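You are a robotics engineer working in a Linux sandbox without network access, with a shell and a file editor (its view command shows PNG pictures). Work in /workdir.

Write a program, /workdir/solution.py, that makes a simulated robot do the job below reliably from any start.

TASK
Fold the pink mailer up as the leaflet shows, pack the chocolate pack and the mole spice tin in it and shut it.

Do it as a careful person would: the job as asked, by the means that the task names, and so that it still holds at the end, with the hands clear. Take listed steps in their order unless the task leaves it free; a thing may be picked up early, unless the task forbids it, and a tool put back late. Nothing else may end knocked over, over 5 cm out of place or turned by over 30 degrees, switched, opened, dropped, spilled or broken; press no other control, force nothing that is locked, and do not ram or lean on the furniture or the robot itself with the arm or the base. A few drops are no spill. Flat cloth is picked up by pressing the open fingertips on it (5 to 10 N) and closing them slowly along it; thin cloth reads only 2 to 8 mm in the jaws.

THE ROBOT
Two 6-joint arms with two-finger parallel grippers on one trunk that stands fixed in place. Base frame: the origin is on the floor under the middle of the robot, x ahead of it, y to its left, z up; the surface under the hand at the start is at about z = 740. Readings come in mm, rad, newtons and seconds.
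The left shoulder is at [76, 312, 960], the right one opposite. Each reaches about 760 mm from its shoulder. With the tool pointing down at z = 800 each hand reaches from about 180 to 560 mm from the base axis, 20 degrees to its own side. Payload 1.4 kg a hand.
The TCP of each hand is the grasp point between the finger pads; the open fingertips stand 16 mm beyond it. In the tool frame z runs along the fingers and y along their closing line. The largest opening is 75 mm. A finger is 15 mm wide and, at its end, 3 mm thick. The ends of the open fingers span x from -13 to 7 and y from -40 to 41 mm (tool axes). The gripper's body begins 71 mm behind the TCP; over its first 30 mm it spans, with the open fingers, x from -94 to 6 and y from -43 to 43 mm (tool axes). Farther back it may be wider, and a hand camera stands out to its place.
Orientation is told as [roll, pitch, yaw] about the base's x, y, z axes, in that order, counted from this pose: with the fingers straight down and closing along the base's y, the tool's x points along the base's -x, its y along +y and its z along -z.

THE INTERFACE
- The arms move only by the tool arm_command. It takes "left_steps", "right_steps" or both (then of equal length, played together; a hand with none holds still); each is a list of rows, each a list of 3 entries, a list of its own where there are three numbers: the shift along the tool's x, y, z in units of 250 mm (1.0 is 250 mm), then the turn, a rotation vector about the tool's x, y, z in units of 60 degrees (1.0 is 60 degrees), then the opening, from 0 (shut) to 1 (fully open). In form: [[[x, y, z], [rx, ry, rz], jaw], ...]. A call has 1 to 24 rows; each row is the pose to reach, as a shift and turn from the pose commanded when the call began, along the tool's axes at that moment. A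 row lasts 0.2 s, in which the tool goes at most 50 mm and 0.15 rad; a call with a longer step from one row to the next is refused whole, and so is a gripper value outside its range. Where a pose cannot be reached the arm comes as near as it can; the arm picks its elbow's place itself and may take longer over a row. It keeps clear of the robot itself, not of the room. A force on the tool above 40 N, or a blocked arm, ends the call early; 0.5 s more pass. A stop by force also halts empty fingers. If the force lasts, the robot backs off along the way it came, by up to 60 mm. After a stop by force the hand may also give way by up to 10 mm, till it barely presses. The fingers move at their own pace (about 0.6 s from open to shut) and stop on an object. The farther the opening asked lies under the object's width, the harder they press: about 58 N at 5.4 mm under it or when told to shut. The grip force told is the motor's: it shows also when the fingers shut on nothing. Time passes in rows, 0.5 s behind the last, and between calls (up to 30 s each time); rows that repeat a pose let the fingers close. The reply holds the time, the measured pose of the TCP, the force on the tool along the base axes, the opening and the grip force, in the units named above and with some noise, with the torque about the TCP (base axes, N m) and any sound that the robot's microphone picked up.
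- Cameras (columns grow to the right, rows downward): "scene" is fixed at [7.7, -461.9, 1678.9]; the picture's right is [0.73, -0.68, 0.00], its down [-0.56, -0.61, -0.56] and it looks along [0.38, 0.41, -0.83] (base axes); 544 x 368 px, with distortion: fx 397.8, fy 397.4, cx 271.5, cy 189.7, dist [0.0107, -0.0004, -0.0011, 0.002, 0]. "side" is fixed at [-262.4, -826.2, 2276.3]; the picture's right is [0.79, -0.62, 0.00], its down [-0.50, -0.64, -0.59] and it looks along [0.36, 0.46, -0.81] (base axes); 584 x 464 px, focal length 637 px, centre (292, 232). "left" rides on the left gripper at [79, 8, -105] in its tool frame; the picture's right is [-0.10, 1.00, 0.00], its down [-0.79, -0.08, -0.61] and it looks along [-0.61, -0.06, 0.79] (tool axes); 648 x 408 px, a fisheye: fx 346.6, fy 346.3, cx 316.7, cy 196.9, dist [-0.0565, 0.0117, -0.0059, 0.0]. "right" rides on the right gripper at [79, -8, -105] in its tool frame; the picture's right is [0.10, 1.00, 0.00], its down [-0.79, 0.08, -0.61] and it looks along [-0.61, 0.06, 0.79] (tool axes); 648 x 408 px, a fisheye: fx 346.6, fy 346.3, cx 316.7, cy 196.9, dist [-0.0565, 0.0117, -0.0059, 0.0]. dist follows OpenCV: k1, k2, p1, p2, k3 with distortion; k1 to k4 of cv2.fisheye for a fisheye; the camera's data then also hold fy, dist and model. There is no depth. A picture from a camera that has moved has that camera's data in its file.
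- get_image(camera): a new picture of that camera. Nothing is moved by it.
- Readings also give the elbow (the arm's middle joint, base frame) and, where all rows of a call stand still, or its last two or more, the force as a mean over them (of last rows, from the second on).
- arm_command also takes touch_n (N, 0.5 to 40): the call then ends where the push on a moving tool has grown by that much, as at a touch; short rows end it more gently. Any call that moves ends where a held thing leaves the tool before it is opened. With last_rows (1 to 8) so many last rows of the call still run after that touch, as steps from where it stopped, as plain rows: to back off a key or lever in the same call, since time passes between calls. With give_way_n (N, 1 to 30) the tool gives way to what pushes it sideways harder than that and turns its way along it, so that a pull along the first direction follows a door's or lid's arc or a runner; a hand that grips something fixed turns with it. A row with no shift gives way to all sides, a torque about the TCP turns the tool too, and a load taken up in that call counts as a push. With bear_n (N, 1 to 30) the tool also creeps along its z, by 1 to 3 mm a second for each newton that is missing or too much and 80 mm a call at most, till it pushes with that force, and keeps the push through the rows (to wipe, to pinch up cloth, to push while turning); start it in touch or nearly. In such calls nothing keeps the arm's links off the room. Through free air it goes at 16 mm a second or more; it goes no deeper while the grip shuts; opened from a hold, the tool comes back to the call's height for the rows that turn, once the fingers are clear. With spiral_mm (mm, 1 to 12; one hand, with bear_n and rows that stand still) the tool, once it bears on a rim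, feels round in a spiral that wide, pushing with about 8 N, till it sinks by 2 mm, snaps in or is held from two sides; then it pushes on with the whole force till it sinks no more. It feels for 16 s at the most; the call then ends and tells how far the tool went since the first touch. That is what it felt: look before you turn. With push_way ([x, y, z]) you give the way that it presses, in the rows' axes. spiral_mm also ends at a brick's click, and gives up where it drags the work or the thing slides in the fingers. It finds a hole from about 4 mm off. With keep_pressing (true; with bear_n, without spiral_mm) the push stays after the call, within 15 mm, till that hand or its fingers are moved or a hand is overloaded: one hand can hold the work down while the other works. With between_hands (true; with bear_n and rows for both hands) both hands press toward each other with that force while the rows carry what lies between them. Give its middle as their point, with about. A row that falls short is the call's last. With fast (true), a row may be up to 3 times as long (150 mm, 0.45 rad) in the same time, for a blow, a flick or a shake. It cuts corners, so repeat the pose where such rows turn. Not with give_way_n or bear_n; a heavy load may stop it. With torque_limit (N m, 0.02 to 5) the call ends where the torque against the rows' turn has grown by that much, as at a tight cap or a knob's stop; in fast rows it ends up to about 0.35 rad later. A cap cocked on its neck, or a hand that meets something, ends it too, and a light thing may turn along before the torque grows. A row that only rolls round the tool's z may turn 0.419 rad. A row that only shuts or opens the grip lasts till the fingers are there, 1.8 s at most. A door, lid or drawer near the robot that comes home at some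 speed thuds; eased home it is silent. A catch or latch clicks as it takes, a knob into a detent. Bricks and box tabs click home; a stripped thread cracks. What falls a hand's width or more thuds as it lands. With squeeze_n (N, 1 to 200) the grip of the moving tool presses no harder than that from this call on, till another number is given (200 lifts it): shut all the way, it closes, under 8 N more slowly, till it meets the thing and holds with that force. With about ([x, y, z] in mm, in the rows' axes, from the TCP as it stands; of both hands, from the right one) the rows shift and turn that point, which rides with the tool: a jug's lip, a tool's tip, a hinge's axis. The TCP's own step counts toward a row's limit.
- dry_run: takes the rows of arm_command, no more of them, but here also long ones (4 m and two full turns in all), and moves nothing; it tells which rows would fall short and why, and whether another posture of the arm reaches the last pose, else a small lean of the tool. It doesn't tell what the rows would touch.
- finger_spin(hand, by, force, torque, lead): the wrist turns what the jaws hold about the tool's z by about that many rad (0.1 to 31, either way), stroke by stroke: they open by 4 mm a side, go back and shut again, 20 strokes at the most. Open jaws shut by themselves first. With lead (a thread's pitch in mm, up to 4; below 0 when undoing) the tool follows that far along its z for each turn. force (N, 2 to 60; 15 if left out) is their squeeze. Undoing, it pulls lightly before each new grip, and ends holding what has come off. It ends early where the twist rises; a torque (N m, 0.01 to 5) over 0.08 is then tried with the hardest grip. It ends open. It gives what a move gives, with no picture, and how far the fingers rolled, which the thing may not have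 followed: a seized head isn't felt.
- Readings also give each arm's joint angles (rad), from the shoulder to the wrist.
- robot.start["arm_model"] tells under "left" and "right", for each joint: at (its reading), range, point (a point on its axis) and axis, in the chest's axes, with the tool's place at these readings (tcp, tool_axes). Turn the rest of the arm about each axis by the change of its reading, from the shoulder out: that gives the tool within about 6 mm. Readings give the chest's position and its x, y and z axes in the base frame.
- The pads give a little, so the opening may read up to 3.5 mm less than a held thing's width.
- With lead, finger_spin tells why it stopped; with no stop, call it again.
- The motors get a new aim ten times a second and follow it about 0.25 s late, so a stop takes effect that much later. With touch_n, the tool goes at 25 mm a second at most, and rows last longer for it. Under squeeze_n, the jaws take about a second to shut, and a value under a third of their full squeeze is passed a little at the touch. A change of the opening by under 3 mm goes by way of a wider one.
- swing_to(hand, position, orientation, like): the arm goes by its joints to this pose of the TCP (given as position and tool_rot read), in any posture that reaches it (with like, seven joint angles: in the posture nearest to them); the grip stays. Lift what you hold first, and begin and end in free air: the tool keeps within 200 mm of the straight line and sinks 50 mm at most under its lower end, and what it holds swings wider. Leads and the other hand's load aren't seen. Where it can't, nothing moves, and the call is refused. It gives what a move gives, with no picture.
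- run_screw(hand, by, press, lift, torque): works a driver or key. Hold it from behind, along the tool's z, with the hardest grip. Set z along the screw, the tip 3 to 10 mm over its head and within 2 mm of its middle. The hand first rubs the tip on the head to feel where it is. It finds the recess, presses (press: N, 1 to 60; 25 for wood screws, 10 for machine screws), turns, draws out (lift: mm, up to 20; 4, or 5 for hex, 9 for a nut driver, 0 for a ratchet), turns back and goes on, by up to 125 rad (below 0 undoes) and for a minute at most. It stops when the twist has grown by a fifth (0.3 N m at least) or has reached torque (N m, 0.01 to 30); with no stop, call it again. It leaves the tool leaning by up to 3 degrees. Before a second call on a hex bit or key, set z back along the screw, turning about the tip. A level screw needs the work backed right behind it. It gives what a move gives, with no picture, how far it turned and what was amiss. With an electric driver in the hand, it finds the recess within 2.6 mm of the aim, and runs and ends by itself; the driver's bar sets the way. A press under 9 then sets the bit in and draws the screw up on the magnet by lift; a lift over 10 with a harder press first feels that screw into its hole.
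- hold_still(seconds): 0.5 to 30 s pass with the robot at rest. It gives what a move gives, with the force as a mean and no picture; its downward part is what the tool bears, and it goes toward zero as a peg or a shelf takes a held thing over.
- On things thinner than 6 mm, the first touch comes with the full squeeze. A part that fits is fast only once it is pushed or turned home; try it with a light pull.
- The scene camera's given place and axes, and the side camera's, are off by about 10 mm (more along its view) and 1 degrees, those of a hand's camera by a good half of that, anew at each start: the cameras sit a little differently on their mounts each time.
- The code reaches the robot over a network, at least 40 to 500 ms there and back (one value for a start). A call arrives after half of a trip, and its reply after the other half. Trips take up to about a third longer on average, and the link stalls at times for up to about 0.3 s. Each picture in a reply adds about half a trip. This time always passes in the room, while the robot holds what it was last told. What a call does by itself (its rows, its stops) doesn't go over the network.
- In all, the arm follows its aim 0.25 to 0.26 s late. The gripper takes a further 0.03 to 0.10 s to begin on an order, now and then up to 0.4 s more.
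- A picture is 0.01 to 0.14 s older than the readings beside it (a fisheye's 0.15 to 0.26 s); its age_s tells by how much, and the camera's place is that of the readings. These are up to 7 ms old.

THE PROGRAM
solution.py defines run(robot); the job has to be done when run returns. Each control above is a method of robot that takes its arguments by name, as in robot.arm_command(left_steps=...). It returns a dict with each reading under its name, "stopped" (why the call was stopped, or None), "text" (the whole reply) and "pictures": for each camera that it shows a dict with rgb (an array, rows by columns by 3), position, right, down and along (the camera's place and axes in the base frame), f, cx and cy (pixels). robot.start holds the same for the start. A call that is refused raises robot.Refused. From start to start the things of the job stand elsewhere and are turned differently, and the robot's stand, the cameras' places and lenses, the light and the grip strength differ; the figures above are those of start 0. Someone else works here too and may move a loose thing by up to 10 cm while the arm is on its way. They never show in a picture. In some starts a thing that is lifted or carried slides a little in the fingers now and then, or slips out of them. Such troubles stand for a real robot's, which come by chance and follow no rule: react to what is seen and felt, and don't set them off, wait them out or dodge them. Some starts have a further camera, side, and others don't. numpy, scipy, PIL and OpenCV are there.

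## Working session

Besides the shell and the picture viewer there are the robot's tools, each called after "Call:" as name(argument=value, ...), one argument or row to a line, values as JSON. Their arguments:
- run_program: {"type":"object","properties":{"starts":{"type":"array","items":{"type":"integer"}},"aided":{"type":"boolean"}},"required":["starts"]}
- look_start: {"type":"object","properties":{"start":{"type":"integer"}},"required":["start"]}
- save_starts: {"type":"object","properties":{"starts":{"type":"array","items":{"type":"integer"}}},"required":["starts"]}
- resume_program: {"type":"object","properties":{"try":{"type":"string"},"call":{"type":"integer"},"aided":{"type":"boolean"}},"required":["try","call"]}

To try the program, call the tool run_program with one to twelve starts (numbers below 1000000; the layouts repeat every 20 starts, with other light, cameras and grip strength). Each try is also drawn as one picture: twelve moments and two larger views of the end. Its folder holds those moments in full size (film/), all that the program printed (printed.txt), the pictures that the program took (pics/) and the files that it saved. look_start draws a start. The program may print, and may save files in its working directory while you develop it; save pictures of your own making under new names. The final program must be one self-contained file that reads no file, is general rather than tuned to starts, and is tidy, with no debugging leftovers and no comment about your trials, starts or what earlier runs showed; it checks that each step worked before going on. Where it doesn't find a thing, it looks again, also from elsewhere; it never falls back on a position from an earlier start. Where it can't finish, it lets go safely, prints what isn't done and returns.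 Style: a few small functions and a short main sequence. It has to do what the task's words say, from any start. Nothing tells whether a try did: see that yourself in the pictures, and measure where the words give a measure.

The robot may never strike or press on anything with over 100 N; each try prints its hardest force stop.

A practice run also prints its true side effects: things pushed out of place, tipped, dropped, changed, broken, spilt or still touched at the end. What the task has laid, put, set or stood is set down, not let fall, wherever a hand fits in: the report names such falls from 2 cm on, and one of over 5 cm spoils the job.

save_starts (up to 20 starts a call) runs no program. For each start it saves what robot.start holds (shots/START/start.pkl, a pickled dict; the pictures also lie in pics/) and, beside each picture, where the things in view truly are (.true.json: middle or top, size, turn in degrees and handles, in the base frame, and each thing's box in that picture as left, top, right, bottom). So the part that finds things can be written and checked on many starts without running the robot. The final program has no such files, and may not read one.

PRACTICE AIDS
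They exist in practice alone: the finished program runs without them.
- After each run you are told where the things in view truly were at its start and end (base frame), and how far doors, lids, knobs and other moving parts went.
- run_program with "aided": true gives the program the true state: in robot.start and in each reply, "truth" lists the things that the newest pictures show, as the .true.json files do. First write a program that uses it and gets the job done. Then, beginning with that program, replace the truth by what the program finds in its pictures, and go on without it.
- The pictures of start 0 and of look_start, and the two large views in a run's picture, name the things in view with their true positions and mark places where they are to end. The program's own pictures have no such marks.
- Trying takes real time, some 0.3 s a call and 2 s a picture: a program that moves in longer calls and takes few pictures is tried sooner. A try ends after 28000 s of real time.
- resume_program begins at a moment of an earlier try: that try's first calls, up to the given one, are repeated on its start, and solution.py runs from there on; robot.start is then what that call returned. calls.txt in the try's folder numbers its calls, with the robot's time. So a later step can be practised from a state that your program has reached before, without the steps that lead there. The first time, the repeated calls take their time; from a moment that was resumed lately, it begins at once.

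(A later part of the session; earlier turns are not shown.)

```bash
cd /workdir; ls; ls src dev; wc -l src/*.py dev/*.py
```

```text
__pycache__
build.sh
dev
last.sh
mont.py
pics
prog.py
runs
shots
solution.py
src
start0
dev:
__pycache__
bot.py
bot2.py
bot3.py
bot4.py
cal.py
cal0.pkl
clear.py
fit005.pkl
fold.py
geo.py
harness.py
kin.py
mock.py
mock2.py
offline.py
t.py
vis.py

src:
a_core.py
b_vision.py
c_cell.py
d_moves.py
z_main.py
   316 src/a_core.py
   289 src/b_vision.py
   210 src/c_cell.py
    34 src/d_moves.py
     0 src/z_main.py
    68 dev/bot.py
    77 dev/bot2.py
   107 dev/bot3.py
   119 dev/bot4.py
    73 dev/cal.py
    63 dev/clear.py
   204 dev/fold.py
    44 dev/geo.py
    99 dev/harness.py
    34 dev/kin.py
    37 dev/mock.py
    80 dev/mock2.py
    26 dev/offline.py
     9 dev/t.py
    47 dev/vis.py
  1936 total
```

```bash
cd /workdir; cat build.sh; cat src/a_core.py
```

```text
#!/bin/bash
cd /workdir; cat src/[a-z]_*.py > prog.py
"""Folds the pink mailer, packs the chocolate pack and the spice tin in it and shuts it.

Lengths are in mm, angles in degrees, forces in N. Moves are given in the box's frame: u runs
from the front wall to the lid, v to the left, z up from the table. The hand cameras first
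calibrate the arms on the flat blank; after every step they measure the box's place and folds.
"""
import re
from collections import namedtuple

import cv2
import numpy as np
from numpy.linalg import inv, norm
from scipy.ndimage import map_coordinates
from scipy.optimize import least_squares
from scipy.spatial.transform import Rotation

U, V, Z = np.eye(3)
NONE = np.zeros(3)
TABLE = 740.0
CARD = 3.0


class Setback(Exception):
    """A move or a look went wrong; the step may be tried again."""


class Unfinished(Exception):
    """A step could not be done."""


# ---------------------------------------------------------------- geometry

def vec(*values):
    return np.array(values, float)


def cos(angle):
    return np.cos(np.radians(angle))


def sin(angle):
    return np.sin(np.radians(angle))


def unit(v):
    return v / (norm(v, axis=-1, keepdims=True) + 1e-9)


def rot(turn):
    return cv2.Rodrigues(np.radians(turn))[0]


def turn_of(R):
    return np.degrees(cv2.Rodrigues(R)[0].ravel())


def frame(p, R):
    pose = np.eye(4)
    pose[:3, :3], pose[:3, 3] = R, p
    return pose


def shifted(x):
    return frame(x[:3], rot(x[3:]))


def shift_between(a, b):
    d = inv(a) @ b
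    return np.r_[d[:3, 3], turn_of(d[:3, :3])]


def hinged(point, axis, angle):
    R = rot(axis * angle)
    return frame(point - R @ point, R)


def on_table(place):
    return frame((*place[:2], TABLE), rot(place[2] * Z))


def carried(pose, points):
    return points @ pose[:3, :3].T + pose[:3, 3]


FINGERS_DOWN = np.diag([-1.0, 1, -1])


def tool(heading, lean, roll=90, forward=0):
    """Fingers that lean from straight down toward a heading, and then toward +u by forward.
    They close sideways at roll 0 and one above the other at roll 90."""
    return rot(-forward * V) @ rot(heading * Z) @ rot(-lean * V) @ rot(roll * Z) @ FINGERS_DOWN


# ---------------------------------------------------------------- arms

JOINTS = [0, 1, 3, 4, 5, 6]
STIFFNESS = np.radians([200, 300, 400, 30, 20, 10])  # N m a degree
FLEX = vec(0, 0.05, 0, 0.75, 0.6, 0)  # degrees a N m that the readings do not show
MASSES = vec(0, 1.5, 1, 0.45, 0.4, 0.7)
ERROR_SPREAD = np.repeat([1.5, 8, 1.5, 2.5, 1], [6, 3, 3, 3, 3])  # joints, base, tool
TIP = vec(3, 0, 17)


def read_pose(reply, name):
    roll, pitch, yaw = np.degrees(reply[name + "_tool_rot"])
    R = rot(yaw * Z) @ rot(pitch * V) @ rot(roll * U) @ FINGERS_DOWN
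    return frame(reply[name + "_position"], R)


def told_camera(data):
    axes = np.transpose([data["right"], data["down"], data["along"]])
    return frame(data["position"], rot(turn_of(axes)))


class Arm:
    """An arm's kinematics as it is read, and the errors that lie between that and the truth."""

    def __init__(self, start, name):
        model, chest = start["arm_model"][name], vec(*start["chest position"])
        at, limits, points, axes = (np.array(model[key])[JOINTS] for key in ("at", "range", "point", "axis"))
        self.home, self.limits = np.degrees(at), np.degrees(limits).T
        self.points, self.axes = points + chest, unit(axes)
        R = FINGERS_DOWN @ rot(turn_of(FINGERS_DOWN @ np.transpose(model["tool_axes"])))
        self.home_pose = frame(chest + model["tcp"], R)
        self.told_mount = inv(read_pose(start, name)) @ told_camera(start["pictures"][name])
        self.mount = self.told_mount
        self.errors = np.zeros(18)

    def chain(self, q):
        """The tool's pose, and a point and the direction of every joint's axis."""
        pose, points, axes = np.eye(4), [], []
        for point, axis, angle in zip(self.points, self.axes, q - self.home):
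            points.append(carried(pose, point))
            axes.append(pose[:3, :3] @ axis)
            pose = pose @ hinged(point, axis, angle)
        return pose @ self.home_pose, np.array(points), np.array(axes)

    def solve(self, pose, q):
        for _ in range(40):
            now, points, axes = self.chain(q)
            miss = np.r_[(pose - now)[:3, 3] / 200, np.radians(turn_of(pose[:3, :3] @ now[:3, :3].T))]
            if norm(miss) < 1e-4:
                return q
            J = np.c_[np.cross(axes, now[:3, 3] - points) / 200, axes].T
            step = np.linalg.solve(J.T @ J + 1e-4 * np.eye(6), J.T @ miss)
            q = q + np.degrees(step) * min(1, 0.4 / np.abs(step).max())
        raise Setback("a pose is out of reach")

    def sag(self, q):
        pose, p, axes = self.chain(q)
        centres = np.array([p[0], (p[1] + p[2]) / 2, (p[2] + p[3]) / 2, p[4], p[5], carried(pose, vec(-44, 0, -110))])
        moments = [MASSES[j:] @ (centres[j:] - p[j]) for j in range(6)]
        return FLEX * 9.81e-3 * (np.cross(moments, -Z) * axes).sum(1)

    def error_frames(self, errors):
        pivot = frame(self.points[0], np.eye(3))
        return pivot @ shifted(errors[6:12]) @ inv(pivot), shifted(errors[12:])

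    def true_pose(self, q, errors=None, sag=None):
        errors = self.errors if errors is None else errors
        base, end = self.error_frames(errors)
        return base @ self.chain(q + errors[:6] + (self.sag(q) if sag is None else sag))[0] @ end

    def joints_for(self, pose, near):
        """The readings at which the tool truly stands at the pose."""
        base, end = self.error_frames(self.errors)
        q = self.solve(inv(base) @ pose @ inv(end), near + self.errors[:6]) - self.errors[:6]
        return q - self.sag(q - self.sag(q))

    def margin(self, q):
        return min((q - self.limits[0]).min(), (self.limits[1] - q).min())

    def lead_for(self, q, point, push):
        """How far the soft joints' aims must lead for a point of the tool to push like that."""
        pose, points, axes = self.chain(q)
        return np.cross(axes, carried(pose, point) - points) @ push / 1000 / STIFFNESS


Row = namedtuple("Row", "q jaw push point")
Aim = namedtuple("Aim", "p R jaw push")


class Hand:
    """A hand whose fingertip is steered in the box's frame. For the right hand that frame is
    mirrored, so that the same numbers serve both sides."""

    def __init__(self, cell, name):
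        self.cell, self.name = cell, name
        self.arm = Arm(cell.reply, name)
        self.mirror = np.diag([1.0, 1 if name == "left" else -1, 1, 1])
        self.sent = None  # the joint aims and the opening that were last commanded
        self.stay()

    def stay(self):
        """Drops all plans and corrections, and aims at where the hand is."""
        self.rows = []
        self.last = Row(self.joints(), np.clip(self.opening(), 0, 75), NONE, TIP)
        self.sent_trim = self.loosen().trim

    def loosen(self):
        self.bias = NONE
        self.finger = 0  # the fingertip that is steered: +1, -1, or 0 for their middle
        self.share = 0  # the part of the other hand's level push that this hand holds against
        return self.relax()

    @property
    def other(self):
        return self.cell.right if self is self.cell.left else self.cell.left

    def opening(self):
        return self.cell.reply[self.name + "_opening"]

    def joints(self, pose=None):
        reply = self.cell.reply
        pose = read_pose(reply, self.name) if pose is None else pose
        return self.arm.solve(pose, np.degrees(reply[self.name + "_joint angles"])[JOINTS])

    def box_frame(self):
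        return on_table(self.cell.box.place) @ self.mirror

    def placed(self, place, p, R):
        """A pose that is given from another place on the table, in the box's frame."""
        pose = inv(self.box_frame()) @ on_table(place) @ self.mirror
        return carried(pose, vec(*p)), pose[:3, :3] @ R

    def tip(self, jaw):
        return TIP + self.finger * jaw / 2 * V

    def local(self, q, jaw):
        pose = inv(self.box_frame()) @ self.arm.true_pose(q) @ self.mirror
        return carried(pose, self.tip(jaw)), pose[:3, :3]

    def joints_for(self, p, R, jaw, near):
        return self.arm.joints_for(self.box_frame() @ frame(p - R @ self.tip(jaw), R) @ self.mirror, near)

    def at(self):
        return self.local(self.joints(), self.opening())[0]

    def aim(self):
        p, R = self.local(self.last.q, self.last.jaw)
        return Aim(p - self.bias, R, self.last.jaw, self.last.push @ self.box_frame()[:3, :3])

    def to(self, p=None, R=None, jaw=None, push=None, step=35, turn=7):
        """Plans a straight move in rows of at most step mm and turn degrees. The fingertip then
        pushes with push; what is left out stays as it is."""
        a = self.aim()
        b = Aim(*(old if new is None else np.array(new, float) for old, new in zip(a, (p, R, jaw, push))))
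        swivel, effort = turn_of(a.R.T @ b.R), norm(b.push - a.push)
        count = int(max(norm(b.p - a.p) / step, norm(swivel) / turn + effort / 14, effort / 5)) + 1
        for t in np.linspace(0, 1, count + 1)[1:]:
            jaw = a.jaw + t * (b.jaw - a.jaw)
            q = self.joints_for(a.p + t * (b.p - a.p) + self.bias, a.R @ rot(t * swivel), jaw, self.last.q)
            if self.arm.margin(q) < -8:
                raise Setback("a pose is out of reach")
            push = self.box_frame()[:3, :3] @ (a.push + t * (b.push - a.push))
            self.last = Row(q, jaw, push, self.mirror[:3, :3] @ self.tip(jaw))
            self.rows.append(self.last)
        return self

    def by(self, shift, **options):
        return self.to(self.aim().p + shift, **options)

    def aside(self):
        return self.to(*self.placed((340, 0, 0), (-20, 290, 190), tool(-90, 10)), jaw=0)

    def wait(self, rows):
        self.rows += [self.last] * rows
        return self

    def go(self, chunk=None, **options):
        """Runs the planned moves; with chunk, so many rows at a time, correcting in between."""
        rows, self.rows = self.rows, []
        for i in range(0, len(rows), chunk or len(rows)):
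            self.rows = rows[i:i + (chunk or len(rows))]
            self.last = self.rows[-1]
            self.cell.play(**options)
            if chunk:
                self.correct()
        return self

    def correct(self):
        """Leans the joints' aims against whatever keeps them from their goal."""
        most = vec(12, 12, 9, 3, 3, 1.5) / STIFFNESS
        self.trim = np.clip(self.trim + 0.7 * (self.last.q - self.joints()), -most, most)

    def relax(self):
        self.trim = np.zeros(6)
        return self

    def settle(self, p, within):
        """Goes to p in free air, against the joints' friction."""
        self.to(p, step=3).go()
        for _ in range(4):
            miss = p - self.at()
            miss *= np.abs(miss) > within
            if not miss.any():
                break
            self.bias = self.bias + np.clip(miss, -4, 4)
            self.to(p).go()
        return self

    def commands(self, rows, others):
        """The joint aims and openings that make the rows come true."""
        for i, (row, other) in enumerate(zip(rows, others)):
            push = row.push - self.share * other.push * vec(1, 1, 0)
            trim = self.sent_trim + (self.trim - self.sent_trim) * min(1, (i + 1) / min(len(rows), 3))
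            q = row.q + self.arm.lead_for(row.q, row.point, push) + trim
            yield np.r_[np.clip(q, self.arm.limits[0] + 1.5, self.arm.limits[1] - 1.5), row.jaw]
        self.sent_trim = self.trim

    def shift(self, a, b):
        return shift_between(self.arm.chain(a[:6])[0], self.arm.chain(b[:6])[0])

    def step_to(self, command):
        d = self.shift(self.sent, command)
        return [list(d[:3] / 250), list(d[3:] / 60), float(np.clip(command[6] / 75, 0, 1))]
```

```bash
cd /workdir; cat src/b_vision.py
```

```text
# ---------------------------------------------------------------- the mailer

class Panel:
    """A panel of the flat blank. Its corners run anticlockwise; its first side is its crease."""

    def __init__(self, parent, corners):
        self.parent, self.corners = parent, np.array(corners, float)
        ends = np.c_[self.corners, np.full(len(corners), CARD / 2)]
        self.pivot, self.axis = ends[0], unit(ends[1] - ends[0])
        points, ways = [], []
        for a, b in zip(ends, np.roll(ends, -1, 0)):
            count = int(norm(b - a) / 7) + 2
            points += list(np.linspace(a, b, count))
            ways += [unit(b - a)] * count
        self.points, self.ways = np.array(points), np.array(ways)

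    def mirrored(self, parent, signs):
        return Panel(parent, np.roll(self.corners[::-1], 2, 0) * signs)

    def holds(self, point):
        return cv2.pointPolygonTest(self.corners.astype(np.float32), tuple(point[:2]), False) >= 0


def blank():
    ear = Panel("back", [(54.5, 85), (112, 85), (110, 108), (96, 132), (56, 132)])
    panels = {
        "base": Panel(None, [(-51.5, -88.2), (51.5, -88.2), (51.5, 88.2), (-51.5, 88.2)]),
        "front": Panel("base", [(-51.5, -85), (-51.5, 85), (-113.8, 85), (-113.8, -85)]),
        "back": Panel("base", [(51.5, 85), (51.5, -85), (114.7, -85), (114.7, 85)]),
        "lid": Panel("back", [(114.7, 76.7), (114.7, -76.7), (214.3, -76.7), (214.3, 76.7)]),
        "flap": Panel("lid", [(214.3, 72.4), (214.3, -72.4), (252, -72.4), (265, -66), (271.2, -53),
                              (271.2, 53), (265, 66), (252, 72.4)]),
    }
    left = {
        "front ear": ear.mirrored("front", (-1, 1)),
        "back ear": ear,
        "wing": Panel("lid", [(117, 76.7), (208, 76.7), (188.6, 131), (159, 131), (141, 118), (129, 107), (120, 92)]),
        "outer": Panel("base", [(-52.8, 88.2), (52.8, 88.2), (52.8, 151.3), (-52.8, 151.3)]),
        "rim": Panel("left outer", [(-52.8, 151.3), (52.8, 151.3), (52.8, 158.1), (-52.8, 158.1)]),
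        "inner": Panel("left rim", [(-48.6, 158.1), (48.6, 158.1), (45.6, 218.5), (-45.6, 218.5)]),
    }
    for name, panel in left.items():
        panels["left " + name] = panel
        panels["right " + name] = panel.mirrored(panel.parent.replace("left", "right"), (1, -1))
    for panel in panels.values():
        beyond = panel.points + 0.8 * np.cross(panel.ways, Z)
        panel.cut = np.array([not any(p.holds(point) for p in panels.values()) for point in beyond])
    return panels


PANELS = blank()
INDEX = {name: 3 + i for i, name in enumerate(PANELS)}
OWNER = np.concatenate([[i] * len(panel.points) for i, panel in enumerate(PANELS.values())])
POINTS, WAYS, CUT = (np.concatenate([getattr(p, key) for p in PANELS.values()]) for key in ("points", "ways", "cut"))


class Box:
    """The mailer's place on the table (x, y, yaw) and the angle of every crease."""

    def __init__(self, state):
        self.state = np.array(state, float)
        self.place = self.state[:3]

    def __getitem__(self, name):
        return self.state[INDEX[name]]

    def folded(self, angles):
        box = Box(self.state)
        box.state[[INDEX[name] for name in angles]] = list(angles.values())
        return box

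    def frames(self):
        """Where each panel has gone from the flat blank, in the box's frame."""
        poses = {"base": np.eye(4)}
        for name, panel in list(PANELS.items())[1:]:
            poses[name] = poses[panel.parent] @ hinged(panel.pivot, panel.axis, self[name])
        return poses

    def seen_from(self, camera):
        """The outlines' points, their directions and half the card's thickness, in a camera's frame."""
        poses = (inv(camera) @ on_table(self.place) @ np.array(list(self.frames().values())))[OWNER]
        R = poses[:, :3, :3]
        points = np.einsum("nij,nj->ni", R, POINTS) + poses[:, :3, 3]
        return points, np.einsum("nij,nj->ni", R, WAYS), R[:, :, 2] * CARD / 2


def flat_box(place):
    return Box(np.r_[place, np.zeros(len(PANELS))])


# ---------------------------------------------------------------- pictures

def sample(image, pixels, outside=0.0):
    return map_coordinates(image, [pixels[..., 1], pixels[..., 0]], order=1, cval=outside)


def disc(size):
    return cv2.getStructuringElement(cv2.MORPH_ELLIPSE, (size, size))


class Picture:
    """A picture from a hand's fisheye camera, split into pink card, cut edges and the rest."""

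    def __init__(self, hand, data):
        self.hand, self.jaw = hand, hand.opening()
        self.q = hand.joints(told_camera(data) @ inv(hand.arm.told_mount))
        self.focus, self.centre, self.dist = vec(data["f"], data["fy"]), vec(data["cx"], data["cy"]), data["dist"]
        self.rgb = cv2.GaussianBlur(data["rgb"].astype(np.float32), (0, 0), 0.7)
        self.locate()
        tint = self.table_tint()
        self.colour = self.rgb / tint
        r, g, b = cv2.split(self.colour)
        self.magenta = r - 2 * g + b
        share = self.magenta / (r + g + b + 30)
        full = np.clip((255 / tint[0] - g) / (r + g + b + 30), 0.03, 0.11)  # over-exposed card is paler
        self.pink = np.clip(share / full, 0, 1)
        hidden = ((self.rgb.max(2) < 90) | (share > 0.3)).astype(np.uint8)
        self.clear = 1.0 - cv2.dilate(cv2.morphologyEx(hidden, cv2.MORPH_OPEN, disc(9)), disc(5)).astype(np.float32)
        filled = cv2.morphologyEx(self.pink, cv2.MORPH_CLOSE, disc(11))
        self.face_gain = (filled - 0.5) * self.clear
        self.cut_gain = (0.2 * filled + 2 * (filled - self.pink)) * self.clear

    def locate(self):
        self.pose = self.hand.arm.true_pose(self.q) @ self.hand.arm.mount

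    def table_tint(self):
        """The camera's colour cast, from the least pink of the bright pixels that look at the table."""
        pixels = np.mgrid[4:self.rgb.shape[1]:8, 4:self.rgb.shape[0]:8].reshape(2, -1).T
        x, y = self.on_plane(pixels, TABLE).T
        colours = self.rgb[pixels[:, 1], pixels[:, 0]]
        colours = colours[(np.abs(x - 420) < 220) & (np.abs(y) < 350) & (colours.min(1) > 85) & (colours.max(1) < 245)]
        if len(colours) < 60:
            return np.ones(3, np.float32)
        tints = colours / colours.mean(1, keepdims=True)
        magenta = tints @ vec(1, -2, 1)
        return np.median(tints[np.abs(magenta - np.quantile(magenta, 0.12)) < 0.05], 0)

    def stretch(self, angle):
        return 1 + np.polyval([*self.dist[::-1], 0], np.minimum(angle, 1.2) ** 2)

    def project(self, points):
        side = np.hypot(points[..., 0], points[..., 1]) + 1e-9
        angle = np.arctan2(side, points[..., 2])
        return points[..., :2] * (angle * self.stretch(angle) / side)[..., None] * self.focus + self.centre

    def on_plane(self, pixels, z):
        """Where pixels look at a level plane."""
        flat = (pixels - self.centre) / self.focus
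        angle = radius = norm(flat, axis=1)
        for _ in range(6):
            angle = radius / self.stretch(angle)
        rays = np.c_[unit(flat) * np.sin(angle)[:, None], np.cos(angle)] @ self.pose[:3, :3].T
        return self.pose[:2, 3] + rays[:, :2] * (z - self.pose[2, 3]) / np.minimum(rays[:, 2:], -1e-3)

    def render(self, points, half):
        """Paints the panels from far to near: their number on their faces, 255 on their cut edges."""
        toward = -np.sign((points * half).sum(1))[:, None] * half
        near, far = (np.int32(self.project(p) * 4) for p in (points + toward, points - toward * CUT[:, None]))
        depth = norm(points, axis=1)
        parts = [np.flatnonzero(OWNER == i) for i in range(len(PANELS))]
        labels = np.zeros(self.pink.shape, np.uint8)
        for part in sorted(parts, key=lambda part: -depth[part].max()):
            cv2.fillPoly(labels, [far[part]], 255, shift=2)
            cv2.fillPoly(labels, [near[part]], int(OWNER[part[0]]) + 1, shift=2)
        return labels, toward

    def agreement(self, box):
        """How well a box explains the picture, and the most that it could."""
        points, _, half = box.seen_from(self.pose)
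        labels = self.render(points, half)[0]
        faces, cuts = cv2.inRange(labels, 1, 254), cv2.inRange(labels, 255, 255)
        return sum(cv2.mean(gain, mask)[0] * cv2.countNonZero(mask)
                   for gain, mask in ((self.face_gain, faces), (self.cut_gain, cuts)))

    def edges(self, image, pixels, normals, reach):
        """Looks along the normals for the nearest strong fall in an image: its place and its height."""
        steps = np.arange(-reach - 1.5, reach + 1.6, 0.5)
        line = sample(image, pixels[:, None] + normals[:, None] * steps[:, None], np.nan)
        fall, steps = np.nan_to_num(line[:, :-4] - line[:, 4:]), steps[2:-2]
        rows = np.arange(len(fall))
        best = (fall * np.exp(-0.5 * (steps / reach) ** 2))[:, 1:-1].argmax(1) + 1
        before, peak, after = (fall[rows, best + k] for k in (-1, 0, 1))
        along = steps[best] + np.clip(0.25 * (before - after) / np.minimum(before - 2 * peak + after, -1e-6), -0.5, 0.5)
        return pixels + normals * along[:, None], peak

    def normals(self, points, ways):
        pixels = self.project(points)
        return pixels, unit(self.project(points + ways) - pixels)[:, ::-1] * vec(1, -1)

    def match(self, box, camera, reach):
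        """Pairs the outline points where pink should end with where it does end."""
        points, ways, half = box.seen_from(camera)
        labels, toward = self.render(points, half)
        pixels, normals = self.normals(points + toward, ways)
        sides = [map_coordinates(labels, (pixels + k * normals).T[::-1], order=0) for k in (-1.5, 1.5)]
        own, bare = [side == OWNER + 1 for side in sides], [side % 255 == 0 for side in sides]
        outward = 1.0 * (own[0] & bare[1]) - (own[1] & bare[0])
        used = np.flatnonzero(outward * (sample(self.clear, pixels) > 0.99))
        normals = normals[used] * outward[used, None]
        found, height = self.edges(self.magenta, pixels[used], normals, reach)
        good = (height > 8) & (sample(self.pink, found + 1.5 * normals) < 0.7) & (sample(self.clear, found) > 0.99)
        face = np.sign((toward * half).sum(1))[used, None]
        return used[good], face[good], found[good], normals[good], len(used)


def robust(errors, scale):
    return np.sign(errors) * scale * np.sqrt(np.log1p((errors / scale) ** 2))


def search(pictures, box, names, widest=32, finest=2):
    """Shifts the box and swings the named creases, in ever finer steps, to explain the pictures best."""
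    def score(state):
        return sum(picture.agreement(Box(state)) for picture in pictures)

    state, best = box.state, score(box.state)
    moves = np.eye(len(state))[[0, 1, 2] + [INDEX[name] for name in names]]
    moves[2] /= 2
    for size in widest / 2.0 ** np.arange(np.log2(widest / finest) + 1):
        for _ in range(5):
            before = best
            for move in moves:
                for trial in (state + size * move, state - size * move):
                    value = score(trial)
                    if value > best + 2:
                        state, best = trial, value
                        break
            if best == before:
                break
    return best, Box(state)


def refine(pictures, box, spread, camera_spread, reaches=(8, 4, 3)):
    """Fits the box and the cameras' poses to the edges, as far as the spreads let them move.
    Also gives the share of the expected edges that were found where they belong."""
    spreads = np.r_[spread, np.tile(np.repeat(camera_spread, 3), len(pictures))]
    free = np.flatnonzero(spreads)

    def unpack(x):
        change = np.zeros(len(spreads))
        change[free] = x * spreads[free]
        shifts = change[len(spread):].reshape(-1, 6)
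        return Box(box.state + change[:len(spread)]), [p.pose @ shifted(s) for p, s in zip(pictures, shifts)]

    def misses(x):
        trial, cameras = unpack(x)
        for picture, camera, (used, face, found, normals, _) in zip(pictures, cameras, matches):
            points, _, half = trial.seen_from(camera)
            yield ((picture.project(points[used] + face * half[used]) - found) * normals).sum(1)

    x = np.zeros(len(free))
    for reach in reaches:
        trial, cameras = unpack(x)
        matches = [picture.match(trial, camera, reach) for picture, camera in zip(pictures, cameras)]
        x = least_squares(lambda x: np.r_[robust(np.concatenate(list(misses(x))), reach / 4), x], x, max_nfev=5).x
    hits = sum((np.abs(miss) < 1.5).sum() for miss in misses(x))
    return *unpack(x), hits / max(40, sum(match[-1] for match in matches))


def finger_outline(jaw):
    """Points on the edges of the fingers' flat faces, and the way out from them, in the tool's frame."""
    z = np.r_[np.arange(12, -11, -2.0), np.arange(-18, -49, -3.0)]
    slope = np.where(z > -13, 0.166, 0.404)
    y = jaw / 2 + np.where(z > -13, 2.27 + (12 - z) * slope, 8.68 - (18 + z) * slope)
    points = np.r_[np.c_[np.full(len(z), 7), y, z], [(7, jaw / 2 + 0.8, 15)] * 4]
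    out = np.r_[unit(V + np.outer(slope, Z)), [Z] * 4]
    return np.r_[points, points * (1, -1, 1)], np.r_[out, out * (1, -1, 1)]


def fit_mount(pictures, told):
    """Where the camera sits on the gripper, from where it sees the fingers."""
    def misses(x):
        view = inv(told @ shifted(x))
        return np.concatenate([((picture.project(carried(view, points)) - found) * normals).sum(1)
                               for picture, points, found, normals in matches])

    x, spread = np.zeros(6), vec(20, 20, 20, 1, 0.4, 1)
    for reach in (22, 12, 5, 4):
        view, matches = inv(told @ shifted(x)), []
        for picture in pictures:
            points, out = finger_outline(picture.jaw)
            seen, out = carried(view, points), out @ view[:3, :3].T
            pixels, normals = picture.normals(seen, np.cross(out, view[:3, 0]))
            normals *= np.sign(((picture.project(seen + out) - pixels) * normals).sum(1))[:, None]
            found, height = picture.edges(-picture.rgb[..., 0], pixels, normals, reach)
            matches.append((picture, points[height > 20], found[height > 20], normals[height > 20]))
        x = least_squares(lambda x: np.r_[robust(misses(x), max(0.5, reach / 8)), x / spread], x).x
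    return told @ shifted(x)
```

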